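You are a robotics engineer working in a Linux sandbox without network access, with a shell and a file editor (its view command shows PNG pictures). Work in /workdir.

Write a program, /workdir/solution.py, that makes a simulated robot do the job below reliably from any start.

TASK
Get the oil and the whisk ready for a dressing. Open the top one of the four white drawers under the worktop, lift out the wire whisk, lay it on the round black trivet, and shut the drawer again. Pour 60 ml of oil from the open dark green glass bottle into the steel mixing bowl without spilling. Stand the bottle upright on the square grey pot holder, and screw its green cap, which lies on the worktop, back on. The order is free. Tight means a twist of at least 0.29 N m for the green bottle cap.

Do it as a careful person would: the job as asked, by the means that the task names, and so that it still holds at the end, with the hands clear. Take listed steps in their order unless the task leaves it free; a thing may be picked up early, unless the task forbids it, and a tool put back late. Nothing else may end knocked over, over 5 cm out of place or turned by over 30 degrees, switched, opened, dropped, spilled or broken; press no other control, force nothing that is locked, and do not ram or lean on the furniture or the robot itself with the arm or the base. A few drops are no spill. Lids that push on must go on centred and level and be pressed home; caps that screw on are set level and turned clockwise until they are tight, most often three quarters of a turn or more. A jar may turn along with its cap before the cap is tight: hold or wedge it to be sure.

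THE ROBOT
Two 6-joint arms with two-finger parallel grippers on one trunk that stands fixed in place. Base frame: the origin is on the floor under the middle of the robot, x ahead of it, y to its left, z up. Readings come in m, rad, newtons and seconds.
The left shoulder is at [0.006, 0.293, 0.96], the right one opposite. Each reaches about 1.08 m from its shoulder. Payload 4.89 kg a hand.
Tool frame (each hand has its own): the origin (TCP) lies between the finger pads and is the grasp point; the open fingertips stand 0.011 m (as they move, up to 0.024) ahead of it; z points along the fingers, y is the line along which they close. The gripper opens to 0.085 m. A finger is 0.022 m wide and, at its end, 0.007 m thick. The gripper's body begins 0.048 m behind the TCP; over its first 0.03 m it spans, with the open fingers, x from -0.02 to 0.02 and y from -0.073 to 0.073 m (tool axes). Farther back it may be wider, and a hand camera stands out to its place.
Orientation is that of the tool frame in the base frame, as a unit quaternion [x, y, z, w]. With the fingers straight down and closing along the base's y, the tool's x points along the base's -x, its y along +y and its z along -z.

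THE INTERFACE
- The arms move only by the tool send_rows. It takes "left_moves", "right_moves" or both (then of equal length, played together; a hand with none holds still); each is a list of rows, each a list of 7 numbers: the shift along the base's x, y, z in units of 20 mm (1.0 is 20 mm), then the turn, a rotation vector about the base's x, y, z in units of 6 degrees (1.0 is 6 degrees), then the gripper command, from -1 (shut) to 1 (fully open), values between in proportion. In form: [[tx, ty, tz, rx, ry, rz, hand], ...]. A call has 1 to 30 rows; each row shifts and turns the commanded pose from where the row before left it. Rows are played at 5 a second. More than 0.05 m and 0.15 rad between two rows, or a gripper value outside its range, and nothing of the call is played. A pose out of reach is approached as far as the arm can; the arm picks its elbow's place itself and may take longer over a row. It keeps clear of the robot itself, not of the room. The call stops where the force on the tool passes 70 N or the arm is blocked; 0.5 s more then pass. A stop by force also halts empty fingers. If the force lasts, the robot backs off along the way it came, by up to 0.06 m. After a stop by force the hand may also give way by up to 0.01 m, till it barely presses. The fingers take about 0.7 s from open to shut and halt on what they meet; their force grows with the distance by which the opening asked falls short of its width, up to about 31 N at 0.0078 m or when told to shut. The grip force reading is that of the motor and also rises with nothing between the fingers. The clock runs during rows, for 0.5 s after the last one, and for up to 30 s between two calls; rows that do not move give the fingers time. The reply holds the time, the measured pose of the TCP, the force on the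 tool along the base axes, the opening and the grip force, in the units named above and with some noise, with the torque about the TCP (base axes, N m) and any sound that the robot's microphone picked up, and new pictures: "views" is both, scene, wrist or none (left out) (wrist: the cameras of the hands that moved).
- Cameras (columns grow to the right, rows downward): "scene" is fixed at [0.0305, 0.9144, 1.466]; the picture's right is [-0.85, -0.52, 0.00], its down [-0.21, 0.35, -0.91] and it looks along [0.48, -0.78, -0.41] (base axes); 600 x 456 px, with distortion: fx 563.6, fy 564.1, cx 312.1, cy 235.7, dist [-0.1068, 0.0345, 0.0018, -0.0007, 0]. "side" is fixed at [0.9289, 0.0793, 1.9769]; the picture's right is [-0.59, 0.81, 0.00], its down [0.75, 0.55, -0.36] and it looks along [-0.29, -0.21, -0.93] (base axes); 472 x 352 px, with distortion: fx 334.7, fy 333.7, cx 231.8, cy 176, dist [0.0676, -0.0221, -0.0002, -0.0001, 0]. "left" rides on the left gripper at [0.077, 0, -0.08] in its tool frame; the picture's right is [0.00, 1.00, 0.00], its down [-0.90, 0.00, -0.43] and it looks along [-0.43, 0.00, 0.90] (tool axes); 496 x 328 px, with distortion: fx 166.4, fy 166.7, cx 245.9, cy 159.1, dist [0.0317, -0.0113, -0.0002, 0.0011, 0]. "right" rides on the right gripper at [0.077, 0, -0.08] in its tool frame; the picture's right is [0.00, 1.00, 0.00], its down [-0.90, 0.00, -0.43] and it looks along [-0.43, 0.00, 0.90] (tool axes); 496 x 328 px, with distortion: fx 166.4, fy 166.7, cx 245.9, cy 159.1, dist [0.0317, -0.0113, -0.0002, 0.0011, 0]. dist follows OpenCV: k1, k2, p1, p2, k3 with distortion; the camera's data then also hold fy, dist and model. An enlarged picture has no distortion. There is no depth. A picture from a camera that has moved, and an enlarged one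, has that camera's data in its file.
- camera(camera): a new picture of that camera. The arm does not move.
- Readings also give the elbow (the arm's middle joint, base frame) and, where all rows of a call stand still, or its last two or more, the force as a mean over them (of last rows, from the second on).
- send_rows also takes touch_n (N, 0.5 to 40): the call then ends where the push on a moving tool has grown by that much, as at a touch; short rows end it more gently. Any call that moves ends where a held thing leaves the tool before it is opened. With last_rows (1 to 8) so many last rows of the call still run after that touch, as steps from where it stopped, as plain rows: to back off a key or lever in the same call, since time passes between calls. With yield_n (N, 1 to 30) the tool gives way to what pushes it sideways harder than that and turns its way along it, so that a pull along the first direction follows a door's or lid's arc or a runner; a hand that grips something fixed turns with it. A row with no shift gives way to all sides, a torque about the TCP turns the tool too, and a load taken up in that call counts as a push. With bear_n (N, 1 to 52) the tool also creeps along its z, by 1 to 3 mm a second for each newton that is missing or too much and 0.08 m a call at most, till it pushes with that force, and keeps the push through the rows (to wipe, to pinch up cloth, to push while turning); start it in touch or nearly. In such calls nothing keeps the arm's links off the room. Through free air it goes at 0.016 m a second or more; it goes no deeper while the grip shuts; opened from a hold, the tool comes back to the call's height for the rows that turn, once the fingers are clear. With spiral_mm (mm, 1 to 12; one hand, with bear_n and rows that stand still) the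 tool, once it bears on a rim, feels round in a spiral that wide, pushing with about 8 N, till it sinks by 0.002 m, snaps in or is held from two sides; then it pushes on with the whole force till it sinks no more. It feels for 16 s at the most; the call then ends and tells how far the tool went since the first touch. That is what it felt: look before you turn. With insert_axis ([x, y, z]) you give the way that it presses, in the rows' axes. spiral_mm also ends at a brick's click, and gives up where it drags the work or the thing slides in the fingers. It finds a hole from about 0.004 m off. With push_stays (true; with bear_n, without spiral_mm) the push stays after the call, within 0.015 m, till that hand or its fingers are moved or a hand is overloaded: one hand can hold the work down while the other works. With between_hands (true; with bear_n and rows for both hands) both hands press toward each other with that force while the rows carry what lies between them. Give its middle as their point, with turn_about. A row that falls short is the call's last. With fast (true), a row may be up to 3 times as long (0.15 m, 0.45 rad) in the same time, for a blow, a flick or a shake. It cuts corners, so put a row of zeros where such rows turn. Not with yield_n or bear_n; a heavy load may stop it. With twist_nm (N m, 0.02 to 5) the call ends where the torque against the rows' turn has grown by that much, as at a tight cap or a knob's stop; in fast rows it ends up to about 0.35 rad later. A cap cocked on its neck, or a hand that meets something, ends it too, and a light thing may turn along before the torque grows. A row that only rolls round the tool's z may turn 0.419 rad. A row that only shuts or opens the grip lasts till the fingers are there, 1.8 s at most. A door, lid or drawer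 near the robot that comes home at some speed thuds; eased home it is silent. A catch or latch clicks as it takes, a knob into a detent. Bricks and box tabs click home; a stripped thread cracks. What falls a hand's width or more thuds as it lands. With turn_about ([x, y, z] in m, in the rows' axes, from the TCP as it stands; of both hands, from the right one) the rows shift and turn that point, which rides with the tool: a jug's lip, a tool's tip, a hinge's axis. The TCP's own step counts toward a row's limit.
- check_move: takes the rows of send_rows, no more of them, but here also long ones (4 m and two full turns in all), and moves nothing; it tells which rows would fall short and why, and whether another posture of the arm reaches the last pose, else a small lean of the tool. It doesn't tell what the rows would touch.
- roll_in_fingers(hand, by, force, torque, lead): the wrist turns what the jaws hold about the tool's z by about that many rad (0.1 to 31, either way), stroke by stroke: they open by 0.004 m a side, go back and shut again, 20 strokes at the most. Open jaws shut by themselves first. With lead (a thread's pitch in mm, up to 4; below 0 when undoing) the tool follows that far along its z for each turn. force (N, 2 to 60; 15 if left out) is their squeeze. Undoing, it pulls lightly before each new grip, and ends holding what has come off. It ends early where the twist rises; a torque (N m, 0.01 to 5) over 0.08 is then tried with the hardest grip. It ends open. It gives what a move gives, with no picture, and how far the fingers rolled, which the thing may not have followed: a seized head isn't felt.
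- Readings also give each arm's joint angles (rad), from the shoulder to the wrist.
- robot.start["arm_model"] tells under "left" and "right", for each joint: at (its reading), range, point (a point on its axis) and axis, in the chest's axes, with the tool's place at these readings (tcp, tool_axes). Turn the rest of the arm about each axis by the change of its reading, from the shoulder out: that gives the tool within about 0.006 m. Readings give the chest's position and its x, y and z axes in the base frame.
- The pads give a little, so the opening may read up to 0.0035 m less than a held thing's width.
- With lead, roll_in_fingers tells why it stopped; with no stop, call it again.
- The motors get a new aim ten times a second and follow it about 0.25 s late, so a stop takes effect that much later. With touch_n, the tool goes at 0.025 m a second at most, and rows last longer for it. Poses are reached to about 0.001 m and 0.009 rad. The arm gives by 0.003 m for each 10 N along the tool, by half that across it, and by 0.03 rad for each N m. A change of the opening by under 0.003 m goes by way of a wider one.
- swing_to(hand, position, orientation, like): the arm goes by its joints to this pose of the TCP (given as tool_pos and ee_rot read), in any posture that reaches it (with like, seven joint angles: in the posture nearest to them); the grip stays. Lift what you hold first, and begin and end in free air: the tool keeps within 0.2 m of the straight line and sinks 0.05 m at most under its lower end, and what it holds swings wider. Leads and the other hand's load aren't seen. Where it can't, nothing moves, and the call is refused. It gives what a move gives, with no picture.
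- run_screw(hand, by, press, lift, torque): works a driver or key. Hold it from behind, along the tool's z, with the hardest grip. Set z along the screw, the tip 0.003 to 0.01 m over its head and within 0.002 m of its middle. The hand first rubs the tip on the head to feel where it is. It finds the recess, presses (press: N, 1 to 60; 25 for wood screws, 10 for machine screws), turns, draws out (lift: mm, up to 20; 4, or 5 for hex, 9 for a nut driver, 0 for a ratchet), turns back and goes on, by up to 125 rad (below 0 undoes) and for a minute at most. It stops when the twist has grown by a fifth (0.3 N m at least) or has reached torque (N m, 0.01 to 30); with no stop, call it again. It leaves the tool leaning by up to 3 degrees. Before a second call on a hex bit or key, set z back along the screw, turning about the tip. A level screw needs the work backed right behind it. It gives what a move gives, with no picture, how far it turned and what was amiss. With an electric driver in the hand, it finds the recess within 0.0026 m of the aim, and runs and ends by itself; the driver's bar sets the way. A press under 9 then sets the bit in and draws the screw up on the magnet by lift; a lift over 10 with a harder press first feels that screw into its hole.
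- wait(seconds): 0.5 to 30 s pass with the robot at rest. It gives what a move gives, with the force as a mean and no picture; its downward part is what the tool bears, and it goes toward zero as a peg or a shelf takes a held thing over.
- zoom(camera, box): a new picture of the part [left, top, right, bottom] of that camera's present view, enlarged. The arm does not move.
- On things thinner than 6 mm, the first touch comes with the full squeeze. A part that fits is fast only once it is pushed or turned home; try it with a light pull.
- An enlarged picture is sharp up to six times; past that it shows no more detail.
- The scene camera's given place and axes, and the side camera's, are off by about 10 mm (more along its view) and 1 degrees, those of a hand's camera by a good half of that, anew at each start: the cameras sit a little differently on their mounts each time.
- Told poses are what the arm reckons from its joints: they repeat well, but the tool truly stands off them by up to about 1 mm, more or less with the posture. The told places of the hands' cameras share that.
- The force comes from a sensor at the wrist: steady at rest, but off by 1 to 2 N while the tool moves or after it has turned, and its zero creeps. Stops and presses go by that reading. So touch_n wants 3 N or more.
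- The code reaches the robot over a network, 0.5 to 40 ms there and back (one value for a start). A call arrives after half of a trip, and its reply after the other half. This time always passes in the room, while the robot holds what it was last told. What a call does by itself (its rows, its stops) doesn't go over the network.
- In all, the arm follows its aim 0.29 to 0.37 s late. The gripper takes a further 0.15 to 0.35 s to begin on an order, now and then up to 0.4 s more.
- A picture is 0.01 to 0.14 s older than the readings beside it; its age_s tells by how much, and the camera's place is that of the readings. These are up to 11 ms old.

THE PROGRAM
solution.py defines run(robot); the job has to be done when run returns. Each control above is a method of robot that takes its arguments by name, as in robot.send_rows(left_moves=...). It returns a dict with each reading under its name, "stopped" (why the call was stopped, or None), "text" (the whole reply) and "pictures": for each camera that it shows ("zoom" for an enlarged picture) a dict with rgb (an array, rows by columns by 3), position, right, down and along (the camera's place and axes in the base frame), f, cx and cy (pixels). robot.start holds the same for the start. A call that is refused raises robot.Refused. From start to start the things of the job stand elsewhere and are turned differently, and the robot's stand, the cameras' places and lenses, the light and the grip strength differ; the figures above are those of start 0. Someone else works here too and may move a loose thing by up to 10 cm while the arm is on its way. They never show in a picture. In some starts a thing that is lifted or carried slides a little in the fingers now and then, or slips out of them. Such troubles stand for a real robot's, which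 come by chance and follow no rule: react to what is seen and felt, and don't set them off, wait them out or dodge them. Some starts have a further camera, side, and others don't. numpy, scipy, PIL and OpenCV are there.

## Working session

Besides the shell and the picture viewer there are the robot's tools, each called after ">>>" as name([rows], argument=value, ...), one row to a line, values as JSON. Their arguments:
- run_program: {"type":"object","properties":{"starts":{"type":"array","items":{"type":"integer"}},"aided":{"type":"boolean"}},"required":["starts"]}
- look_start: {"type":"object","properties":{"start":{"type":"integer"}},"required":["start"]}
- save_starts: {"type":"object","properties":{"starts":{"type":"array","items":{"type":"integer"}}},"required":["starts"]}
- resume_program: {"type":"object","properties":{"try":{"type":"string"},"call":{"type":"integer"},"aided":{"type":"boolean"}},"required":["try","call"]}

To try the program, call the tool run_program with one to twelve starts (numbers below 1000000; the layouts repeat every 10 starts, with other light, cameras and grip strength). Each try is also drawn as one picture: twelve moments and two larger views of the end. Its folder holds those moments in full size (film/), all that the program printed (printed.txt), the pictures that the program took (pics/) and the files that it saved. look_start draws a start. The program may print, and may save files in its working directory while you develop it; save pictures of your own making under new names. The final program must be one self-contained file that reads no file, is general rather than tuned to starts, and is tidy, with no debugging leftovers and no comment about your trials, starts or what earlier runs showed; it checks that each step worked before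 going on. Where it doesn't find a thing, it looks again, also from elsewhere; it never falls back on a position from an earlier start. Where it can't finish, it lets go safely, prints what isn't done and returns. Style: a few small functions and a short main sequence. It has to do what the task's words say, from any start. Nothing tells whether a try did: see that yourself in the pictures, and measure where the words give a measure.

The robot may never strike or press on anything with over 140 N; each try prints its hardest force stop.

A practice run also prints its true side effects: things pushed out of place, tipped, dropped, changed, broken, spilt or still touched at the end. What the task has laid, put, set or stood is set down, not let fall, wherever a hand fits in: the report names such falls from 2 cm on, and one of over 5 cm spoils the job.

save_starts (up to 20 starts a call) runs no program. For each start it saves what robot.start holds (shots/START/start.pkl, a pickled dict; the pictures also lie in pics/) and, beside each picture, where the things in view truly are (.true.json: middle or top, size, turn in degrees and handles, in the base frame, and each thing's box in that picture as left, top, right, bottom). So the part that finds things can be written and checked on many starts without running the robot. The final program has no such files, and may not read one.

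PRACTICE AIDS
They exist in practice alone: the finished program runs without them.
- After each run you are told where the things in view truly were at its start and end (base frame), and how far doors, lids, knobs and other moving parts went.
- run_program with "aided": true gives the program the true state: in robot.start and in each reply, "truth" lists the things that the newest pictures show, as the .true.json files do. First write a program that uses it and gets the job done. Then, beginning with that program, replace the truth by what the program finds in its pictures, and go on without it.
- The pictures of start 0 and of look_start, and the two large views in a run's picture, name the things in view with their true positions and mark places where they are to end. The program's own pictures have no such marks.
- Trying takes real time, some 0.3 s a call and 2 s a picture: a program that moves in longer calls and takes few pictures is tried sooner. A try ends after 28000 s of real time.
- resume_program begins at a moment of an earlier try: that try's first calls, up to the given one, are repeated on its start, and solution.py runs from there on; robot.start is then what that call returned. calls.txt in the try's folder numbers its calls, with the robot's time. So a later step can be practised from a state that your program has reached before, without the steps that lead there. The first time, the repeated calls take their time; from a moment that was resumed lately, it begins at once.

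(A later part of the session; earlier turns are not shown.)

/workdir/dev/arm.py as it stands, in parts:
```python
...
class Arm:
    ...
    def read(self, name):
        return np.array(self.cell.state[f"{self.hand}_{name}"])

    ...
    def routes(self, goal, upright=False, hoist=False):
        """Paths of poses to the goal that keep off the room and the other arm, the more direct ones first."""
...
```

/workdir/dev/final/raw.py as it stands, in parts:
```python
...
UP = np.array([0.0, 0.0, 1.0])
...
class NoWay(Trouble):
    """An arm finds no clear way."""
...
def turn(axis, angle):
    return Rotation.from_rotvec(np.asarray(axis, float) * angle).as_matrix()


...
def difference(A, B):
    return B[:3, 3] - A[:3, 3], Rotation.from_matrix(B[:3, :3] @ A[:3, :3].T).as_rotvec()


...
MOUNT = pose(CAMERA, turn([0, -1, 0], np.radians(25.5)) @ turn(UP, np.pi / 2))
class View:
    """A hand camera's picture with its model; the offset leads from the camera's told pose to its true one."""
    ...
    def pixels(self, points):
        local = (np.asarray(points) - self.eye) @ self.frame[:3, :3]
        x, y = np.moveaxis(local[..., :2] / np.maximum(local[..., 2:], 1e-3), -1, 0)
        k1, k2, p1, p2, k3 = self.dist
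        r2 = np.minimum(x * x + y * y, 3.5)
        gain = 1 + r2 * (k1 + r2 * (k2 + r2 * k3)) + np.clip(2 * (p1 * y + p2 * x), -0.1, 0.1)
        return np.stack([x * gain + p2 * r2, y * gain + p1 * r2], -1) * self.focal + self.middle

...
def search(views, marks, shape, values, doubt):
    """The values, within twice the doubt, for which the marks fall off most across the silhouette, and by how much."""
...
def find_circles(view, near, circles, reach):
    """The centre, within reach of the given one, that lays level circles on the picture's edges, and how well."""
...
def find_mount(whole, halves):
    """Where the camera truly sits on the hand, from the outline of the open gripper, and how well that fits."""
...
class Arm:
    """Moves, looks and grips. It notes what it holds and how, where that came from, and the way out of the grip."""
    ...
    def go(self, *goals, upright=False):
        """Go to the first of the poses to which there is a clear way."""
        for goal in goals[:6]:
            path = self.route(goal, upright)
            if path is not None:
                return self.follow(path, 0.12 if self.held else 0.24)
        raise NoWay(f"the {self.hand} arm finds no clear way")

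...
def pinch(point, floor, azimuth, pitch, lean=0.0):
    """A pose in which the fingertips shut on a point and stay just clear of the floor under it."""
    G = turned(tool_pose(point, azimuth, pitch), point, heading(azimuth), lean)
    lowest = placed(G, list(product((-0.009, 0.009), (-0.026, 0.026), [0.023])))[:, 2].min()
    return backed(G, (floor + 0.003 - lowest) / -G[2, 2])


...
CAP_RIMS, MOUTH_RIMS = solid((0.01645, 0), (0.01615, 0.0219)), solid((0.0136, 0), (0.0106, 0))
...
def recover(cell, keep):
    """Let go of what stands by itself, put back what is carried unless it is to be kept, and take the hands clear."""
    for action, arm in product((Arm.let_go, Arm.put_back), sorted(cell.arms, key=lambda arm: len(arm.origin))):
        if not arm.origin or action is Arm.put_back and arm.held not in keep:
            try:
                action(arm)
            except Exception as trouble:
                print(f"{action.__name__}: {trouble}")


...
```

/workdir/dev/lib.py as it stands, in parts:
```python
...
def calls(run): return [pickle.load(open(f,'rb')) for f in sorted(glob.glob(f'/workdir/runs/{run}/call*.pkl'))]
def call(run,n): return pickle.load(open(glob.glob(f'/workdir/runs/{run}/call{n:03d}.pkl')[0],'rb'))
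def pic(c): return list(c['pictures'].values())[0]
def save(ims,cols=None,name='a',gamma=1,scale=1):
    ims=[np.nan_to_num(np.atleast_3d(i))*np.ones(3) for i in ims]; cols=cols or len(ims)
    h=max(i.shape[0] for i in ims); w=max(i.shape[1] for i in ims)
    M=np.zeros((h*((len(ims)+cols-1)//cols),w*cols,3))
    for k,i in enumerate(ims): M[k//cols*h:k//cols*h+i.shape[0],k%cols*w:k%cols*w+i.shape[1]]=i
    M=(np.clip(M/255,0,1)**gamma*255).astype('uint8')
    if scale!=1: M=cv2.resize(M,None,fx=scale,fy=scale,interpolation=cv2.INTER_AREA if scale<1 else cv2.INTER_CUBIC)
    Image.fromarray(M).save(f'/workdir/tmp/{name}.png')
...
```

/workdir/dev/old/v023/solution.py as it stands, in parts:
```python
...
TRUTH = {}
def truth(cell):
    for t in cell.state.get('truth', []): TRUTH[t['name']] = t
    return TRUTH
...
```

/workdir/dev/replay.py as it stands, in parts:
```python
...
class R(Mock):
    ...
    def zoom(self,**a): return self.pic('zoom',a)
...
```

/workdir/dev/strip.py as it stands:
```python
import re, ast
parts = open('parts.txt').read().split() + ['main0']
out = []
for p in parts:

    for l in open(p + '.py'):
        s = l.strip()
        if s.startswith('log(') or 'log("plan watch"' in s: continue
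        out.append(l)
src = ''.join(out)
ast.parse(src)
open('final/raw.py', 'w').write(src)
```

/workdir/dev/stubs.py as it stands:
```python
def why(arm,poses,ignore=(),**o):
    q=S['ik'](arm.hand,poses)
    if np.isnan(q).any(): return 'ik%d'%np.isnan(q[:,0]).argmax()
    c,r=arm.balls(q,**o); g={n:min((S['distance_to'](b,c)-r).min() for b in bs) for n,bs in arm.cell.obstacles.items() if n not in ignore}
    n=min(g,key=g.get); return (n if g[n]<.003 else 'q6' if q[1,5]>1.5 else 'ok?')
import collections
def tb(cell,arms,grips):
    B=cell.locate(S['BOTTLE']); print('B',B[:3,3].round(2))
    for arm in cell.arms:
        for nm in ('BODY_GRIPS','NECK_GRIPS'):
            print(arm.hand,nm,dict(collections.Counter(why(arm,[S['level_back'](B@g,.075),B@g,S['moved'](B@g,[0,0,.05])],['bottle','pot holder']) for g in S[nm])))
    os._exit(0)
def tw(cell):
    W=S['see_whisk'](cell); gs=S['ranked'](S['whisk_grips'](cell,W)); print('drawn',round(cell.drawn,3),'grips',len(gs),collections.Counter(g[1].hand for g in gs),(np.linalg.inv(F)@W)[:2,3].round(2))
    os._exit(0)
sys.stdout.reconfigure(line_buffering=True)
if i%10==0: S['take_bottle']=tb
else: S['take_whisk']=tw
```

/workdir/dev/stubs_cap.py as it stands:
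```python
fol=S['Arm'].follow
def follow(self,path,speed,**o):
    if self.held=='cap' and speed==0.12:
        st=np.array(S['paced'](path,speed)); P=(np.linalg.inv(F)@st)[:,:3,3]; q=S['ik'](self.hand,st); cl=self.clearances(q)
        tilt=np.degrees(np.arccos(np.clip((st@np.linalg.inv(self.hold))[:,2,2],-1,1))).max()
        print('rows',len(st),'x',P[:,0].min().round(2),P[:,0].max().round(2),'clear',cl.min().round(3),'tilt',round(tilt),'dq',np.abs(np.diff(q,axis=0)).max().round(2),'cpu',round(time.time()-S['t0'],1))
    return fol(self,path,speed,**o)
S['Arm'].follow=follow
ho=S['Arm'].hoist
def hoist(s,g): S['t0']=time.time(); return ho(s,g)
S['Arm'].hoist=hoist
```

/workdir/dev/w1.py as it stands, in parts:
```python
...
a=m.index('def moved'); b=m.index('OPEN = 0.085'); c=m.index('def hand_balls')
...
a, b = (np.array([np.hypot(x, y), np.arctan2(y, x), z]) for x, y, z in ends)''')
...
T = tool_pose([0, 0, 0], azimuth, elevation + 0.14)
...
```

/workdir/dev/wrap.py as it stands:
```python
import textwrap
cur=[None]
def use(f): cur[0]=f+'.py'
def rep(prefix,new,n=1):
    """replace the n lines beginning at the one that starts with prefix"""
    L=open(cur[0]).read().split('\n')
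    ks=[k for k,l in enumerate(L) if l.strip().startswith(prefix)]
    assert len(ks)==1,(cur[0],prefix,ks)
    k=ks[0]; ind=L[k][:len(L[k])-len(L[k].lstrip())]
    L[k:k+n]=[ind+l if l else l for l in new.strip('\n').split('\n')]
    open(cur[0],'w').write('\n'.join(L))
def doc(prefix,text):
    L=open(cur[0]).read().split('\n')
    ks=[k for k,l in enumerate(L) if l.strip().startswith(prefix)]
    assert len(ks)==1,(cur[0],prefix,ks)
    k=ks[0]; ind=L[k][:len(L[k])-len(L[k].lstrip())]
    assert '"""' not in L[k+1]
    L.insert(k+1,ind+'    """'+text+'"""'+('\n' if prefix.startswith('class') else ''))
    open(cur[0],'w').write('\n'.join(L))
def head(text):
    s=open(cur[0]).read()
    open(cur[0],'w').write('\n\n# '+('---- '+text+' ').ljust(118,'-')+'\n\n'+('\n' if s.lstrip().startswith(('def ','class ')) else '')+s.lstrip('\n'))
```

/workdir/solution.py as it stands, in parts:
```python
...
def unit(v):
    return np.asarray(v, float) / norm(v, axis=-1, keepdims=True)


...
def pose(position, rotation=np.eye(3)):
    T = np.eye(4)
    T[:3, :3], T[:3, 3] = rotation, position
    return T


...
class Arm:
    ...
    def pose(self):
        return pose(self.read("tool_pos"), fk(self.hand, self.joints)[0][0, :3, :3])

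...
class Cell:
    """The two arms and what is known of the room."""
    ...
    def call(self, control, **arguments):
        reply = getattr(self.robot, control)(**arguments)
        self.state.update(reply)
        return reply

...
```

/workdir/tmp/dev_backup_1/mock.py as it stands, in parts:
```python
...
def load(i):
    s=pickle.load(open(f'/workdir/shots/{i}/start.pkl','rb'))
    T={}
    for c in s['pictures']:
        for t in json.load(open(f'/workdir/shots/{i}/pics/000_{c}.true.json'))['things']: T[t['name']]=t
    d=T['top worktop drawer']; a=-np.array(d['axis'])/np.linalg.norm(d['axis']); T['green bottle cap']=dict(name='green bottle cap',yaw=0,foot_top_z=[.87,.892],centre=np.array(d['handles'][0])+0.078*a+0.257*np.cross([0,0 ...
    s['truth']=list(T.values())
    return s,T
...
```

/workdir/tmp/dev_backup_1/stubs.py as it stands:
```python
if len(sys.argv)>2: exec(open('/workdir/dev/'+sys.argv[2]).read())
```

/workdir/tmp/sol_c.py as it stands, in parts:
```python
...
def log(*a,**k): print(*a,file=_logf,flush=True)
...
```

```bash
cd /workdir/dev; cp stubs_cap.py stubs.py; python3 - <<'EOF'
from wrap import *
use('arm')
rep('for goal in goals[:6]:','''
path = next((path for goal in goals[:6] for path in self.routes(goal, upright)), None)
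if not path:
    raise NoWay(f"the {self.hand} arm finds no clear way")
return self.follow(path, 0.12 if self.held else 0.24)''',4)
use('main0')
rep('for action, arm in product','''
arms = sorted(cell.arms, key=lambda arm: len(arm.origin))
for action, arm in product((Arm.let_go, Arm.put_back, Arm.park), arms):''')
EOF
./mk; ./mocks 0 3 | sed 's/ The bowl.*oil.//'; python3 strip.py; awk 'length>120' final/raw.py; diff old/v026/solution.py final/raw.py | grep '^>' ; cp final/raw.py ../solution.py
```

```text
rows 21 x 0.07 0.15 clear 0.029 tilt 0 dq 0.11 cpu 0.1|Done.|1 sim 256 cpu 11|
rows 22 x 0.07 0.11 clear 0.018 tilt 0 dq 0.1 cpu 0.6|Done.|0 sim 248 cpu 12|
rows 20 x 0.08 0.15 clear 0.029 tilt 0 dq 0.1 cpu 0.1|Done.|3 sim 258 cpu 12|
rows 32 x 0.08 0.13 clear 0.029 tilt 0 dq 0.1 cpu 0.3|Done.|2 sim 292 cpu 20|
> from itertools import chain, islice, product
> def hoisted(path, F, rng, spread):
>     """The same turns of the tool, but rising first and then crossing over, by a detour that shuns the front edge."""
>     inwards, along, up = spread ** 0.5 * rng.normal(size=3) * [0.08, 0.08, 0.03]
>     bulge = F[:3, :3] @ [max(-0.035, 0.06 - 0.08 * spread + inwards), along, up]
>     first, last, shares = path[0][:3, 3], path[-1][:3, 3], np.linspace(0, 1, len(path))
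>     places = (first + (last - first) * [s ** 3, s ** 3, s * (2 - s)] + np.sin(np.pi * s) * bulge for s in shares)
>     return np.array([pose(place, T[:3, :3]) for place, T in zip(places, path)])
> 
> 
>     def routes(self, goal, upright=False, hoist=False):
>         """Paths of poses to the goal that keep off the room and the other arm, the more direct ones first."""
>             return
>             if hoist:
>                 path = hoisted(path, self.cell.front, rng, spread)
>                     yield [self.pose, *path[1:]]
>         path = next((path for goal in goals[:6] for path in self.routes(goal, upright)), None)
>         if not path:
>             raise NoWay(f"the {self.hand} arm finds no clear way")
>         return self.follow(path, 0.12 if self.held else 0.24)
> 
>     def hoist(self, goal):
>         """Take a small thing up to the goal; if possible level, and by a short way that stays over the worktop."""
>         path = next(chain(self.routes(goal, upright=True, hoist=True), self.routes(goal, hoist=True)), None)
>         return self.follow(path, 0.12) if path else self.go(goal)
>     arm.hoist(pose(B[:3, 3] + (BOTTLE_HEIGHT + 0.035) * UP, turn(UP, azimuth - yaw_of(pick))) @ pick)
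>     arms = sorted(cell.arms, key=lambda arm: len(arm.origin))
>     for action, arm in product((Arm.let_go, Arm.put_back, Arm.park), arms):
```

>>> run_program(starts=[160,161,162,163,164,165,166,167,168,169])

```text
start 160: the program ran to its end; ended at 353 s after 260 calls; force stops 0; side effects: none; picture: runs/027_start160/film.png
truly, at the start (base frame, m): top worktop drawer middle [0.828, -0.329, 0.746], slid to 0.0 (shut 0.0, open 0.475); trivet middle [0.66, -0.381, 0.879], turned -46.0 degrees; olive oil bottle middle [0.932, 0.04, 1.016], turned 148.0 degrees; steel mixing bowl middle [1.065, -0.307, 0.922], turned -49.0 degrees; pot holder middle [0.814, -0.15, 0.876], turned -142.0 degrees
truly, at the end (base frame, m): top worktop drawer middle [0.828, -0.329, 0.746], slid to -0.0 (shut 0.0, open 0.475); whisk middle [0.645, -0.381, 0.913], turned 179.0 degrees; trivet middle [0.66, -0.381, 0.879], turned -46.0 degrees; olive oil bottle middle [0.81, -0.143, 1.026], turned 89.0 degrees; steel mixing bowl middle [1.065, -0.307, 0.922], turned -49.0 degrees; pot holder middle [0.814, -0.151, 0.876], turned -142.0 degrees
truly, parts that move: top worktop drawer slides from 0 (shut) to 475 (open) mm: 0 at the start, 0 to 414.1 on the way, -0 at the end; second worktop drawer slides from 0 (shut) to 475 (open) mm: 0 at the start, 0 to 0 on the way, 0 at the end; third worktop drawer slides from 0 (shut) to 475 (open) mm: 0 at the start, 0 to 0 on the way, 0 at the end; oven temperature dial turns from 0 (shut) to 280 (open) degrees: 0 at the start, 0 to 0 on the way, 0 at the end; oven timer dial turns from 0 (shut) to 300 (open) degrees: 0 at the start, 0 to 0 on the way, 0 at the end
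Done. The bowl shows about 58 ml of oil.

start 161: the program ran to its end; ended at 338 s after 276 calls; force stops 0; side effects: none; picture: runs/027_start161/film.png
truly, at the start (base frame, m): top worktop drawer middle [0.965, 0.192, 0.746], slid to 0.0 (shut 0.0, open 0.475); trivet middle [0.96, 0.024, 0.879], turned 140.0 degrees; olive oil bottle middle [0.679, 0.435, 1.016], turned 96.0 degrees; steel mixing bowl middle [0.901, 0.386, 0.922], turned 136.0 degrees; pot holder middle [0.777, 0.151, 0.876], turned -44.0 degrees
truly, at the end (base frame, m): top worktop drawer middle [0.965, 0.192, 0.746], slid to -0.0 (shut 0.0, open 0.475); whisk middle [0.968, 0.022, 0.913], turned -11.0 degrees; trivet middle [0.96, 0.024, 0.879], turned 140.0 degrees; olive oil bottle middle [0.766, 0.14, 1.026], turned 96.0 degrees; steel mixing bowl middle [0.901, 0.386, 0.922], turned 136.0 degrees; pot holder middle [0.778, 0.151, 0.876], turned -44.0 degrees; green bottle cap middle [0.763, 0.141, 1.165], turned 49.0 degrees
truly, parts that move: top worktop drawer slides from 0 (shut) to 475 (open) mm: 0 at the start, 0 to 458.2 on the way, -0 at the end; second worktop drawer slides from 0 (shut) to 475 (open) mm: 0 at the start, 0 to 0 on the way, 0 at the end; oven temperature dial turns from 0 (shut) to 280 (open) degrees: 0 at the start, 0 to 0 on the way, 0 at the end; third worktop drawer slides from 0 (shut) to 475 (open) mm: 0 at the start, 0 to 0 on the way, 0 at the end; oven timer dial turns from 0 (shut) to 300 (open) degrees: 0 at the start, 0 to 0 on the way, 0 at the end
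Done. The bowl shows about 60 ml of oil.

start 162: the program ran to its end; ended at 378 s after 276 calls; force stops 0; side effects: none; picture: runs/027_start162/film.png
truly, at the start (base frame, m): top worktop drawer middle [0.918, -0.247, 0.746], slid to 0.0 (shut 0.0, open 0.475); trivet middle [0.799, -0.339, 0.879], turned 3.0 degrees; olive oil bottle middle [0.881, 0.206, 1.016], turned 70.0 degrees; steel mixing bowl middle [1.02, -0.05, 0.922], turned -90.0 degrees; pot holder middle [0.8, -0.13, 0.876], turned -90.0 degrees
truly, at the end (base frame, m): top worktop drawer middle [0.918, -0.247, 0.746], slid to 0.0 (shut 0.0, open 0.475); whisk middle [0.807, -0.329, 0.913], turned 40.0 degrees; trivet middle [0.799, -0.339, 0.879], turned 3.0 degrees; olive oil bottle middle [0.785, -0.129, 1.026], turned 0.0 degrees; steel mixing bowl middle [1.02, -0.05, 0.922], turned -90.0 degrees; pot holder middle [0.801, -0.132, 0.876], turned -90.0 degrees; green bottle cap middle [0.783, -0.127, 1.165], turned 97.0 degrees
truly, parts that move: top worktop drawer slides from 0 (shut) to 475 (open) mm: 0 at the start, 0 to 464.9 on the way, 0 at the end; second worktop drawer slides from 0 (shut) to 475 (open) mm: 0 at the start, 0 to 0 on the way, 0 at the end; oven temperature dial turns from 0 (shut) to 280 (open) degrees: 0 at the start, 0 to 0 on the way, 0 at the end; third worktop drawer slides from 0 (shut) to 475 (open) mm: 0 at the start, 0 to 0 on the way, 0 at the end; oven timer dial turns from 0 (shut) to 300 (open) degrees: 0 at the start, 0 to 0 on the way, 0 at the end
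Done. The bowl shows about 61 ml of oil.

start 163: the program ran to its end; ended at 357 s after 263 calls; force stops 0; side effects: none; picture: runs/027_start163/film.png
truly, at the start (base frame, m): top worktop drawer middle [0.93, 0.156, 0.746], slid to 0.0 (shut 0.0, open 0.475); trivet middle [0.927, -0.042, 0.879], turned 50.0 degrees; olive oil bottle middle [0.478, 0.332, 1.016], turned -53.0 degrees; steel mixing bowl middle [0.969, 0.4, 0.922], turned -46.0 degrees; pot holder middle [0.734, 0.12, 0.876], turned 45.0 degrees
truly, at the end (base frame, m): top worktop drawer middle [0.93, 0.156, 0.746], slid to 0.0 (shut 0.0, open 0.475); whisk middle [0.943, -0.039, 0.913], turned -1.0 degrees; trivet middle [0.927, -0.042, 0.879], turned 50.0 degrees; olive oil bottle middle [0.743, 0.108, 1.026], turned -40.0 degrees; steel mixing bowl middle [0.969, 0.4, 0.922], turned -46.0 degrees; pot holder middle [0.737, 0.121, 0.876], turned 45.0 degrees; green bottle cap middle [0.743, 0.105, 1.165], turned 32.0 degrees
truly, parts that move: top worktop drawer slides from 0 (shut) to 475 (open) mm: 0 at the start, 0 to 459.6 on the way, 0 at the end; second worktop drawer slides from 0 (shut) to 475 (open) mm: 0 at the start, 0 to 0 on the way, 0 at the end; oven temperature dial turns from 0 (shut) to 280 (open) degrees: 0 at the start, 0 to 0 on the way, 0 at the end; third worktop drawer slides from 0 (shut) to 475 (open) mm: 0 at the start, 0 to 0 on the way, 0 at the end; oven timer dial turns from 0 (shut) to 300 (open) degrees: 0 at the start, 0 to 0 on the way, 0 at the end; kitchen scale tare button slides from 0 (shut) to 2 (open) mm: -0 at the start, -0 to -0 on the way, -0 at the end; dial turns from 0 (shut) to 355 (open) degrees: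 0 at the start, 0 to 0 on the way, 0 at the end
Done. The bowl shows about 56 ml of oil.

start 164: the program ran to its end; ended at 366 s after 273 calls; force stops 0; side effects: none; picture: runs/027_start164/film.png
truly, at the start (base frame, m): top worktop drawer middle [0.895, 0.263, 0.746], slid to 0.0 (shut 0.0, open 0.475); trivet middle [0.874, 0.078, 0.879], turned -46.0 degrees; olive oil bottle middle [0.503, 0.557, 1.016], turned 28.0 degrees; steel mixing bowl middle [0.87, 0.52, 0.922], turned 45.0 degrees; pot holder middle [0.728, 0.262, 0.876], turned -45.0 degrees
truly, at the end (base frame, m): top worktop drawer middle [0.895, 0.263, 0.746], slid to 0.0 (shut 0.0, open 0.475); whisk middle [0.885, 0.075, 0.913], turned -21.0 degrees; trivet middle [0.874, 0.078, 0.879], turned -46.0 degrees; olive oil bottle middle [0.712, 0.251, 1.026], turned -2.0 degrees; steel mixing bowl middle [0.87, 0.52, 0.922], turned 45.0 degrees; pot holder middle [0.729, 0.262, 0.876], turned -45.0 degrees; green bottle cap middle [0.709, 0.252, 1.165], turned 48.0 degrees
truly, parts that move: top worktop drawer slides from 0 (shut) to 475 (open) mm: 0 at the start, 0 to 457.6 on the way, 0 at the end; second worktop drawer slides from 0 (shut) to 475 (open) mm: 0 at the start, 0 to 0 on the way, 0 at the end; oven temperature dial turns from 0 (shut) to 280 (open) degrees: 0 at the start, 0 to 0 on the way, 0 at the end; third worktop drawer slides from 0 (shut) to 475 (open) mm: 0 at the start, 0 to 0 on the way, 0 at the end; oven timer dial turns from 0 (shut) to 300 (open) degrees: 0 at the start, 0 to 0 on the way, 0 at the end; kitchen scale tare button slides from 0 (shut) to 2 (open) mm: -0 at the start, -0 to -0 on the way, -0 at the end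; dial turns from 0 (shut) to 355 (open) degrees: 0 at the start, 0 to 0 on the way, 0 at the end
Done. The bowl shows about 60 ml of oil.

start 165: the program ran to its end; ended at 350 s after 267 calls; force stops 0; side effects: none; picture: runs/027_start165/film.png
truly, at the start (base frame, m): top worktop drawer middle [0.895, 0.192, 0.746], slid to 0.0 (shut 0.0, open 0.475); trivet middle [0.928, -0.02, 0.879], turned -50.0 degrees; olive oil bottle middle [0.488, 0.374, 1.016], turned 16.0 degrees; steel mixing bowl middle [0.876, 0.413, 0.922], turned -25.0 degrees; pot holder middle [0.741, 0.129, 0.876], turned 159.0 degrees
truly, at the end (base frame, m): top worktop drawer middle [0.895, 0.192, 0.746], slid to 0.0 (shut 0.0, open 0.475); whisk middle [0.95, -0.012, 0.913], turned 19.0 degrees; trivet middle [0.928, -0.02, 0.879], turned -50.0 degrees; olive oil bottle middle [0.749, 0.135, 1.026], turned 10.0 degrees; steel mixing bowl middle [0.876, 0.413, 0.922], turned -25.0 degrees; pot holder middle [0.74, 0.129, 0.876], turned 159.0 degrees; green bottle cap middle [0.752, 0.135, 1.165], turned -124.0 degrees
truly, parts that move: top worktop drawer slides from 0 (shut) to 475 (open) mm: 0 at the start, 0 to 457.7 on the way, 0 at the end; second worktop drawer slides from 0 (shut) to 475 (open) mm: 0 at the start, 0 to 0 on the way, 0 at the end; oven temperature dial turns from 0 (shut) to 280 (open) degrees: 0 at the start, 0 to 0 on the way, 0 at the end; third worktop drawer slides from 0 (shut) to 475 (open) mm: 0 at the start, 0 to 0 on the way, 0 at the end; oven timer dial turns from 0 (shut) to 300 (open) degrees: 0 at the start, 0 to 0 on the way, 0 at the end; kitchen scale tare button slides from 0 (shut) to 2 (open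) mm: -0 at the start, -0 to -0 on the way, -0 at the end; dial turns from 0 (shut) to 355 (open) degrees: 0 at the start, 0 to 0 on the way, 0 at the end
Done. The bowl shows about 58 ml of oil.

start 166: the program ran to its end; ended at 336 s after 261 calls; force stops 0; side effects: none; picture: runs/027_start166/film.png
truly, at the start (base frame, m): top worktop drawer middle [0.93, 0.156, 0.746], slid to 0.0 (shut 0.0, open 0.475); trivet middle [0.972, -0.064, 0.879], turned -49.0 degrees; olive oil bottle middle [0.491, 0.42, 1.016], turned 1.0 degrees; steel mixing bowl middle [0.974, 0.441, 0.922], turned -126.0 degrees; pot holder middle [0.789, 0.093, 0.876], turned 125.0 degrees
truly, at the end (base frame, m): top worktop drawer middle [0.93, 0.156, 0.746], slid to 0.0 (shut 0.0, open 0.475); whisk middle [0.991, -0.055, 0.913], turned 20.0 degrees; trivet middle [0.972, -0.064, 0.879], turned -49.0 degrees; olive oil bottle middle [0.8, 0.095, 1.026], turned -2.0 degrees; steel mixing bowl middle [0.974, 0.441, 0.922], turned -126.0 degrees; pot holder middle [0.787, 0.093, 0.876], turned 125.0 degrees
truly, parts that move: top worktop drawer slides from 0 (shut) to 475 (open) mm: 0 at the start, 0 to 457.9 on the way, 0 at the end; second worktop drawer slides from 0 (shut) to 475 (open) mm: 0 at the start, 0 to 0 on the way, 0 at the end; oven temperature dial turns from 0 (shut) to 280 (open) degrees: 0 at the start, 0 to 0 on the way, 0 at the end; third worktop drawer slides from 0 (shut) to 475 (open) mm: 0 at the start, 0 to 0 on the way, 0 at the end; oven timer dial turns from 0 (shut) to 300 (open) degrees: 0 at the start, 0 to 0 on the way, 0 at the end; kitchen scale tare button slides from 0 (shut) to 2 (open) mm: -0 at the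 start, -0 to -0 on the way, -0 at the end
Done. The bowl shows about 61 ml of oil.

start 167: the program ran to its end; ended at 334 s after 259 calls; force stops 0; side effects: none; picture: runs/027_start167/film.png
truly, at the start (base frame, m): top worktop drawer middle [0.965, 0.262, 0.746], slid to 0.0 (shut 0.0, open 0.475); trivet middle [0.989, 0.03, 0.879], turned -130.0 degrees; olive oil bottle middle [0.725, 0.399, 1.016], turned 171.0 degrees; steel mixing bowl middle [0.898, 0.474, 0.922], turned -45.0 degrees; pot holder middle [0.842, 0.194, 0.876], turned -23.0 degrees
truly, at the end (base frame, m): top worktop drawer middle [0.965, 0.262, 0.746], slid to 0.0 (shut 0.0, open 0.475); whisk middle [0.976, 0.025, 0.913], turned -171.0 degrees; trivet middle [0.989, 0.03, 0.879], turned -130.0 degrees; olive oil bottle middle [0.834, 0.178, 1.026], turned 107.0 degrees; steel mixing bowl middle [0.898, 0.474, 0.922], turned -45.0 degrees; pot holder middle [0.843, 0.194, 0.876], turned -23.0 degrees
truly, parts that move: top worktop drawer slides from 0 (shut) to 475 (open) mm: 0 at the start, 0 to 459.6 on the way, 0 at the end; second worktop drawer slides from 0 (shut) to 475 (open) mm: 0 at the start, 0 to 0 on the way, 0 at the end; oven temperature dial turns from 0 (shut) to 280 (open) degrees: 0 at the start, 0 to 0 on the way, 0 at the end; third worktop drawer slides from 0 (shut) to 475 (open) mm: 0 at the start, 0 to 0 on the way, 0 at the end; oven timer dial turns from 0 (shut) to 300 (open) degrees: 0 at the start, 0 to 0 on the way, 0 at the end; kitchen scale tare button slides from 0 (shut) to 2 (open) mm: -0 at the start, -0 to -0 on the way, -0 at the end
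Done. The bowl shows about 60 ml of oil.

start 168: the program ran to its end; ended at 699 s after 432 calls; force stops 0; side effects: none; picture: runs/027_start168/film.png
truly, at the start (base frame, m): top worktop drawer middle [0.758, -0.258, 0.746], slid to 0.0 (shut 0.0, open 0.475); trivet middle [0.579, -0.231, 0.879], turned 162.0 degrees; olive oil bottle middle [0.957, 0.04, 1.016], turned 70.0 degrees; steel mixing bowl middle [0.969, -0.24, 0.922], turned 122.0 degrees; pot holder middle [0.756, -0.092, 0.876], turned -135.0 degrees
truly, at the end (base frame, m): top worktop drawer middle [0.758, -0.258, 0.746], slid to -0.0 (shut 0.0, open 0.475); whisk middle [0.592, -0.23, 0.913], turned 1.0 degrees; trivet middle [0.579, -0.231, 0.879], turned 162.0 degrees; olive oil bottle middle [0.757, -0.081, 1.026], turned 84.0 degrees; steel mixing bowl middle [0.969, -0.24, 0.922], turned 122.0 degrees; pot holder middle [0.755, -0.093, 0.876], turned -135.0 degrees
truly, parts that move: top worktop drawer slides from 0 (shut) to 475 (open) mm: 0 at the start, 0 to 336.3 on the way, -0 at the end; second worktop drawer slides from 0 (shut) to 475 (open) mm: 0 at the start, 0 to 0 on the way, 0 at the end; third worktop drawer slides from 0 (shut) to 475 (open) mm: 0 at the start, 0 to 0 on the way, 0 at the end; oven temperature dial turns from 0 (shut) to 280 (open) degrees: 0 at the start, 0 to 0 on the way, 0 at the end; oven timer dial turns from 0 (shut) to 300 (open) degrees: 0 at the start, 0 to 0 on the way, 0 at the end; kitchen scale tare button slides from 0 (shut) to 2 (open) mm: -0 at the start, -0 to -0 on the way, -0 at the end
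cap_bottle: the cap doesn't go over the neck
cap_bottle: the cap doesn't go over the neck
cap_bottle: the cap doesn't go over the neck
cap_bottle: the cap doesn't go over the neck
cap_bottle: the cap doesn't go over the neck
Not done: cap screwed tight. The bowl shows about 58 ml of oil.

start 169: the program ran to its end; ended at 346 s after 262 calls; force stops 0; side effects: none; picture: runs/027_start169/film.png
truly, at the start (base frame, m): top worktop drawer middle [0.824, 0.404, 0.746], slid to 0.0 (shut 0.0, open 0.475); trivet middle [0.853, 0.168, 0.879], turned 60.0 degrees; olive oil bottle middle [0.478, 0.695, 1.016], turned -110.0 degrees; steel mixing bowl middle [0.868, 0.702, 0.922], turned -141.0 degrees; pot holder middle [0.641, 0.409, 0.876], turned -43.0 degrees
truly, at the end (base frame, m): top worktop drawer middle [0.824, 0.404, 0.746], slid to -0.0 (shut 0.0, open 0.475); whisk middle [0.85, 0.182, 0.913], turned 109.0 degrees; trivet middle [0.853, 0.168, 0.879], turned 60.0 degrees; olive oil bottle middle [0.63, 0.403, 1.026], turned 179.0 degrees; steel mixing bowl middle [0.868, 0.702, 0.922], turned -141.0 degrees; pot holder middle [0.641, 0.409, 0.876], turned -43.0 degrees; green bottle cap middle [0.627, 0.403, 1.165], turned 47.0 degrees
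truly, parts that move: top worktop drawer slides from 0 (shut) to 475 (open) mm: 0 at the start, 0 to 434.6 on the way, -0 at the end; second worktop drawer slides from 0 (shut) to 475 (open) mm: 0 at the start, 0 to 0 on the way, 0 at the end; oven temperature dial turns from 0 (shut) to 280 (open) degrees: 0 at the start, 0 to 0 on the way, 0 at the end; third worktop drawer slides from 0 (shut) to 475 (open) mm: 0 at the start, 0 to 0 on the way, 0 at the end; oven timer dial turns from 0 (shut) to 300 (open) degrees: 0 at the start, 0 to 0 on the way, 0 at the end; kitchen scale tare button slides from 0 (shut) to 2 (open) mm: -0 at the start, -0 to -0 on the way, -0 at the end
Done. The bowl shows about 60 ml of oil.
```

```bash
cd /workdir/runs/027_start168; sed -n 255,330p calls.txt | awk '{printf "%s:%s%s ", $1,$2,substr($4,1,1)}'; echo; python3 - <<'EOF'
import glob,json
from PIL import Image
C=[l.split() for l in open('calls.txt')]; P=[c for c in C if c[3] in('zoom','camera')]
fs=[f for f in sorted(glob.glob('pics/*.png')) if not f.startswith('pics/000')]
print(len(P),len(fs))
m={int(c[0]):f for c,f in zip(P[::-1],fs[::-1])}
w=[int(c[0]) for c in C if c[3]=='wait'][-5:]; print(w)
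W=Image.new('RGB',(1200,266))
for j,n in enumerate([w[0]+1,w[0]+2,w[3]+1]): W.paste(Image.open(m[n]).convert('RGB').resize((400,266)).point(lambda v:int(255*(v/255)**0.6)),(400*j,0)); print(m[n])
W.save('/workdir/tmp/a.png')
print(open(m[w[0]+1][:-3]+'json').read().replace('\n','').replace(' ',''))
EOF
```

```text
255:326.0s 256:330.1s 257:336.2s 258:337.2s 259:342.0s 260:343.5s 261:344.7s 262:348.6s 263:350.1s 264:351.1s 265:352.2s 266:352.2z 267:352.2z 268:352.6z 269:352.7z 270:352.9z 271:352.9z 272:357.9s 273:357.9c 274:357.9z 275:361.3s 276:362.8s 277:364.5s 278:369.4s 279:372.9s 280:372.9c 281:374.3s 282:374.3c 283:378.9s 284:380.8s 285:381.9w 286:381.9z 287:381.9z 288:385.2s 289:386.2s 290:388.6s 291:405.9s 292:407.8s 293:409.0s 294:410.7s 295:414.7s 296:420.9s 297:422.0s 298:426.8s 299:428.3s 300:429.5s 301:433.4s 302:434.9s 303:435.9s 304:437.0s 305:437.0z 306:437.1z 307:437.4z 308:437.5z 309:437.6z 310:437.6z 311:442.3s 312:442.3c 313:442.4z 314:442.5c 315:442.6z 316:442.8c 317:442.8z 318:446.4s 319:448.5s 320:450.1s 321:454.9s 322:458.1s 323:458.2c 324:459.6s 325:459.6c 326:464.4s 327:466.5s 328:467.6w 329:467.6z 330:467.6z 
187 187
[246, 285, 328, 371, 411]
pics/278_zoom.png
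pics/279_zoom.png
pics/414_zoom.png
{"position":[0.6359,-0.1022,1.2591],"right":[-0.1716,0.9852,0.0027],"down":[0.5006,0.0848,0.8615],"along":[0.8485,0.1491,-0.5077],"f":875.9,"cx":289.5,"cy":-5.0,"age_s":0.037}
```

View /workdir/tmp/a.png

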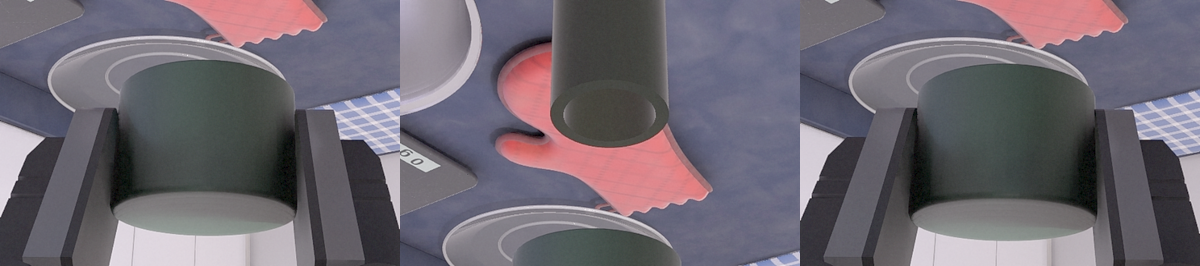

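```bash
cd /workdir/dev; cat > fr.py <<'EOF'
import glob,json,numpy as np,cv2,sys
from PIL import Image
np.set_printoptions(precision=4,suppress=True,linewidth=170)
exec(open('/workdir/dev/final/raw.py').read())
class Run:
    def __init__(s,run):
        d=f'/workdir/runs/{run}/'; C=[l.split() for l in open(d+'calls.txt')]; P=[c for c in C if c[3] in('zoom','camera')]
        fs=[f for f in sorted(glob.glob(d+'pics/*.png')) if '/000' not in f]; s.m={int(c[0]):f for c,f in zip(P,fs)}; s.waits=[int(c[0]) for c in C if c[3]=='wait']
        s.seats=[w for w in s.waits if w+2 in s.m and w+1 in s.m and w+3 not in s.m]
        s.told,s.mount={},{}
        for h,n in (('left',3),('right',8)):
            s.told[h]=MOUNT; s.mount[h],sh=find_mount(s.view(n),[s.view(n+1),s.view(n+2)])
    def view(s,n,h=None):
        p=json.load(open(s.m[n][:-3]+'json')); p['rgb']=np.array(Image.open(s.m[n]).convert('RGB'))
        return View(p) if h is None else View(p,inv(s.told[h])@s.mount[h])
def dots(v,*sets):
    im=cv2.resize(np.uint8(255*(v.rgb/255)**.6),None,fx=1,fy=1)
    for P in sets:
        for x,y in v.pixels(P): cv2.circle(im,(int(round(x)),int(round(y))),1,(255,255,0),-1)
    return im
EOF
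python3 - <<'EOF'
from fr import *
r=Run('027_start168'); h='right'; print([difference(MOUNT,r.mount[k]) for k in r.mount])
for w in r.seats:
  cv_,mv=r.view(w+1,h),r.view(w+2,h); T=cv_.frame@inv(r.mount[h]); pitch=np.arcsin(-T[2,2]); hold=pinch(0.012*UP,0,0,pitch)
  c0=(T@inv(hold))[:3,3]; cap,f=find_circles(cv_,c0,CAP_RIMS,(.008,.008,.007))
  L=[(*find_circles(cv_,cap,CAP_RIMS@turn(T[:3,1],-l),[.003]*3),l) for l in np.radians(range(-16,17,4))]; cap,f,l=max(L,key=itemgetter(1))
  m,g=find_circles(mv,np.array([.757,-.081,.8805+.293]),MOUTH_RIMS,(.014,.014,0)); m2,g2=find_circles(mv,m,MOUTH_RIMS,(.01,.004,.007))
  print(w,round(np.degrees(pitch)),'exp',c0,'d',((cap-c0)*1e3).round(1),round(f,2),round(np.degrees(l)),'mouth',m,round(g,2),'free',m2,round(g2,2))
  if w==r.seats[0]: Image.fromarray(np.hstack([dots(cv_,cap+CAP_RIMS@turn(T[:3,1],-l)),dots(mv,m+MOUTH_RIMS)])).save('/workdir/tmp/a.png')
EOF
```

```text
[(array([ 0.0051,  0.0058, -0.0042]), array([ 0.0102,  0.0002, -0.0022])), (array([ 0.004 ,  0.0028, -0.0064]), array([ 0.0068, -0.007 , -0.0028]))]
246 56 exp [ 0.7529 -0.0817  1.2087] d [ 1.8 -2.5  2. ] 0.72 0 mouth [ 0.7575 -0.0816  1.1735] 0.7 free [ 0.7575 -0.0816  1.1735] 0.7
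285 56 exp [ 0.7526 -0.0822  1.2084] d [ 2.2 -2.2  2.7] 0.71 0 mouth [ 0.7587 -0.0806  1.1735] 0.7 free [ 0.7588 -0.0806  1.1733] 0.7
328 56 exp [ 0.7535 -0.0818  1.2084] d [ 0.9 -2.8  1.7] 0.71 0 mouth [ 0.7578 -0.0808  1.1735] 0.7 free [ 0.7584 -0.0806  1.173 ] 0.7
371 56 exp [ 0.753 -0.082  1.209] d [ 0.7 -2.7  3.2] 0.68 0 mouth [ 0.7601 -0.0822  1.1735] 0.71 free [ 0.7603 -0.0822  1.1733] 0.72
411 56 exp [ 0.7544 -0.0821  1.2084] d [ 0.7 -2.5  2.8] 0.7 0 mouth [ 0.7584 -0.0813  1.1735] 0.72 free [ 0.7582 -0.0815  1.1737] 0.72
```

View /workdir/tmp/a.png

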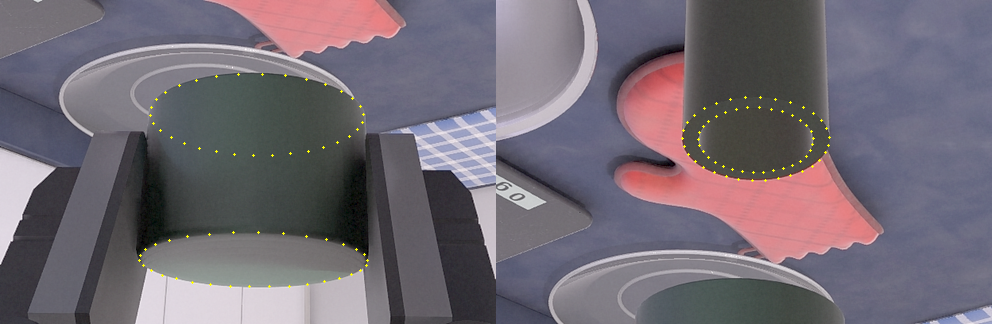

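```bash
cd /workdir/runs; python3 - <<'EOF'
import glob,re,numpy as np
out=[]
for f in sorted(glob.glob('*/log.txt')):
    t=open(f).read(); s=re.findall(r'^sunk (\S+)',t,re.M); p=re.search(r'plan pitch (\d+)',t); st=re.findall(r'^stroke \S+ (\S+)',t,re.M)
    if s: out.append(f"{f[1:3]}/{f.split('start')[1][:-8]} p{p[1] if p else '?'} {'>'.join('%.1f'%(float(x)*1e3) for x in s)} t{float(st[-1]) if st else 0:.1f}")
print(' | '.join(out))
for d in sorted(glob.glob('02[567]_*[08]')):
    C=[l.split() for l in open(d+'/calls.txt')]; ws=[k for k,c in enumerate(C) if c[3]=='wait' and C[k+1][3]=='zoom' and C[k+3][3]!='zoom']
    print(d,[round(float(C[w+5][1])-float(C[w+4][1]),1) for w in ws],end='; ')
EOF
```

```text
11/31 p? 0.9>1.1 t0.0 | 11/33 p? -0.5 t0.0 | 11/36 p? 1.1 t0.0 | 11/38 p? 0.0 t0.0 | 12/40 p? -0.7>15.1 t6.3 | 12/41 p? 15.7 t4.7 | 12/43 p? 16.9 t6.3 | 12/45 p? 14.9 t4.7 | 12/46 p? 14.9 t4.7 | 12/48 p? -0.8>14.8 t4.7 | 12/52 p? -1.1>14.3 t6.3 | 14/44 p? 14.3 t6.4 | 14/45 p? 14.9 t4.6 | 14/51 p? -0.8>-0.4>0.1>0.6>15.9 t4.6 | 14/53 p? 15.7 t4.8 | 14/56 p? -0.9>14.7 t4.8 | 14/57 p? 15.8 t4.9 | 14/58 p? 5.0>5.4>4.7>5.2>5.1>5.3>5.6>5.9>5.8>6.1 t0.0 | 14/62 p? 14.5 t6.4 | 14/64 p? -1.1>14.5 t4.6 | 14/65 p? 13.9 t4.6 | 14/69 p? -0.8>14.9 t4.6 | 15/70 p56 -1.6>14.0 t6.4 | 15/71 p90 -1.6>14.0 t5.0 | 15/72 p70 -1.6>13.8 t4.6 | 15/73 p80 -0.9>14.0 t6.4 | 15/74 p90 0.6>15.7 t6.4 | 15/75 p80 15.1 t6.4 | 15/76 p62 15.5 t4.8 | 15/77 p70 15.4 t4.7 | 15/78 p62 14.5 t4.8 | 15/79 p90 15.5 t6.4 | 16/71 p80 15.4 t4.8 | 16/80 p50 0.6>16.1 t4.9 | 16/81 p80 16.0 t4.7 | 16/82 p70 15.7 t6.7 | 16/83 p80 1.8>17.3 t5.0 | 16/84 p90 15.9 t6.4 | 16/86 p70 1.6>17.4 t4.8 | 16/87 p70 16.0 t4.8 | 16/88 p62 1.3>16.7 t4.8 | 16/89 p90 0.9>16.4 t4.6 | 16/92 p70 0.7>16.0 t4.6 | 18/100 p56 1.0>16.3 t4.7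 | 18/101 p80 16.5 t4.8 | 18/103 p80 16.3 t4.9 | 18/104 p90 15.9 t4.8 | 18/105 p80 15.3 t6.4 | 18/106 p70 15.7 t4.9 | 18/107 p70 1.9>17.6 t4.9 | 18/108 p62 15.5 t4.9 | 18/109 p90 15.5 t6.4 | 18/115 p80 15.7 t6.4 | 18/119 p90 -0.4>15.5 t4.9 | 23/120 p50 1.9>17.0 t6.4 | 23/121 p80 16.6 t4.7 | 23/122 p70 15.3 t4.6 | 23/123 p80 15.6 t6.4 | 23/124 p90 16.4 t6.4 | 23/125 p80 1.5>16.9 t4.9 | 23/126 p62 1.8>16.9 t4.6 | 23/127 p70 15.6 t4.8 | 23/128 p56 15.5 t4.8 | 23/129 p90 16.5 t6.5
025_start130 [2.2]; 025_start138 [4.2]; 026_start140 [2.3]; 026_start148 [4.0]; 026_start150 [4.2]; 027_start160 [2.3]; 027_start168 [2.5, 2.4, 2.4, 2.3, 2.4]; 
```

```bash
cd /workdir/runs; grep -h -B1 "^sunk .*\[" 016_*/log.txt 018_*/log.txt 023_*/log.txt 014_start51/log.txt | grep -v "^--" | sed -E 's/^#[0-9]+ [0-9.]+ send . 5 \[[^]]*\] (\[[^]]*\]) \[[^]]*\] [0-9.]+/\1/; s/^sunk (0?.....)[0-9]* /  -> \1 /' | paste - - | cut -c1-260 | sed -n '1,3p;12,16p'; grep -h "^sunk .*\[" 016_*/log.txt 018_*/log.txt 023_*/log.txt | sed 's/.*\[/[/' | tr '\n' ' '; awk 'NR>1 && $2-p>7{printf "%s:%.0f-%.0f ", $1,p,$2} {p=$2}' 027_start168/calls.txt; ls 027_start168/film | tr '\n' ' '
```

```text
[0.1, 1.6, 1.3] stopped in row 5 (left hand): it sank and bears again, or is held from two sides; the commanded pose is now the measured one the left tool went since the first touch: [0.0036, -0.0017, -0.0151] stopped in row 5 (left hand): it sank and bears ag
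[0.1, -1.3, 1.3] stopped in row 5 (left hand): it sank and bears again, or is held from two sides; the commanded pose is now the measured one the left tool went since the first touch: [0.0014, 0.0027, -0.0154] stopped in row 5 (left hand): it sank and bears ag
[-0.1, 0.0, 1.1] stopped in row 5 (left hand): it sank and bears again, or is held from two sides; the commanded pose is now the measured one the left tool went since the first touch: [0.0019, -0.0011, -0.0155] stopped in row 5 (left hand): it sank and bears a
[0.7, -0.6, -0.1] stopped in row 5 (left hand): it sank and bears again, or is held from two sides; the commanded pose is now the measured one the left tool went since the first touch: [0.0023, 0.0016, -0.0151] stopped in row 5 (left hand): it sank and bears a
[-2.1, -1.0, 6.2]  the left tool went since the first touch: [0.0002, -0.0002, 0.0]	  -> -0.00 [-0.0008  0.0002]
[-2.5, -0.3, 7.9]  the left tool went since the first touch: [0.0003, 0.0003, -0.0001]	  -> 0.0006 [0.0001 0.0006]
[ 0.0028 -0.0013] [0.0012 0.0024] [ 0.002  -0.0012] [0.0028 0.0001] [0.0052 0.0025] [-0.0016  0.0018] [-0.0054 -0.0017] [ 0.0013 -0.0008] [-0.0029  0.0004] [-0.0005  0.0038] [0.0009 0.0003] [0.0013 0.0021] 67:82-90 84:127-135 252:304-321 291:389-406 334:474-491 377:563-580 382:588-595 417:651-668 00_0s.png 01_30s.png 02_67s.png 03_97s.png 04_126s.png 05_163s.png 06_220s.png 07_272s.png 08_342s.png 09_428s.png 10_580s.png 11_699s.png 
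```

```bash
cd /workdir/dev; mkdir -p old/v027; cp $(for p in $(cat parts.txt) main0 dbg; do echo $p.py; done) old/v027/; cp ../solution.py old/v027/solution.py
python3 - <<'EOF'
from fr import *
import re,pickle
for f in sorted(glob.glob('../runs/01[68]_*/log.txt'))+sorted(glob.glob('../runs/023_*/log.txt')):
    t=open(f).read(); s=re.findall(r'^sunk (\S+)',t,re.M)
    if len(s)<2: continue
    n=int(re.search(r'#(\d+) zoom.*\ncapfit',t)[1]); c=pickle.load(open(f[:-7]+f'call{n:03d}.pkl','rb')); a=unit(np.array(c['pictures']['zoom']['along'])*[1,1,0]); M=np.array([a,np.cross(UP,a),UP])
    v=lambda p:np.array(re.search(p,t)[1].replace(',',' ').split(),float)
    print(f[8:20],re.search(r'plan pitch (\d+)',t)[1],'went',(M@v(r'first touch: \[(.*?)\]')*1e3).round(1)[:2],'cap-exp',(M@(v(r'capfit \S+ \[(.*?)\]')-v(r'expected \[(.*?)\]'))*1e3).round(1),'%.1f'%(1e3*float(s[1])))
EOF
cat > e10.py <<'EOF'


def run(robot):
    cell = Cell(robot); arm = cell.arms[1]
    print("told", difference(MOUNT, arm.told_mount), "pose", arm.pose[:3, 3], arm.pose[:3, 2], arm.pose[:3, 1])
    for c in ("right", "scene"):
        r = cell.call("camera", camera=c); truth(cell)
    r = cell.call("zoom", camera="right", box=[200, 140, 300, 220]); truth(cell)
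    for n in ("green bottle cap", "olive oil bottle"): print({k: v for k, v in TRUTH.get(n, {}).items() if k not in ("box", "handles")})
EOF
./mk e10
```

```text
016_start80/ 50 went [ 3.8 -1. ] cap-exp [-1.2 -0.2  0.5] 16.1
016_start83/ 80 went [2.8 1.2] cap-exp [0.  0.6 2.7] 17.3
016_start86/ 70 went [ 1.4 -1.7] cap-exp [-0.2 -0.7  0.8] 17.4
016_start88/ 62 went [3.  0.1] cap-exp [ 0.3 -0.6  0.6] 16.7
016_start89/ 90 went [4.5 2.1] cap-exp [-1.1  0.1 -0.2] 16.4
016_start92/ 70 went [2.1 1.4] cap-exp [0.2 0.1 0.7] 16.0
018_start100 56 went [-3.7  3.3] cap-exp [-0.  -0.2  1. ] 16.3
018_start107 70 went [ 0.8 -2. ] cap-exp [-0.9 -0.3 -0.6] 17.6
018_start119 90 went [-2.8  0.5] cap-exp [-1.4 -0.   0.9] 15.5
023_start120 50 went [3.4 0.8] cap-exp [1.3 0.2 1. ] 17.0
023_start125 80 went [ 0.7 -0.3] cap-exp [ 0.4 -0.2  0. ] 16.9
023_start126 62 went [ 2.8 -0.3] cap-exp [ 2.   0.3 -0.2] 16.9
```

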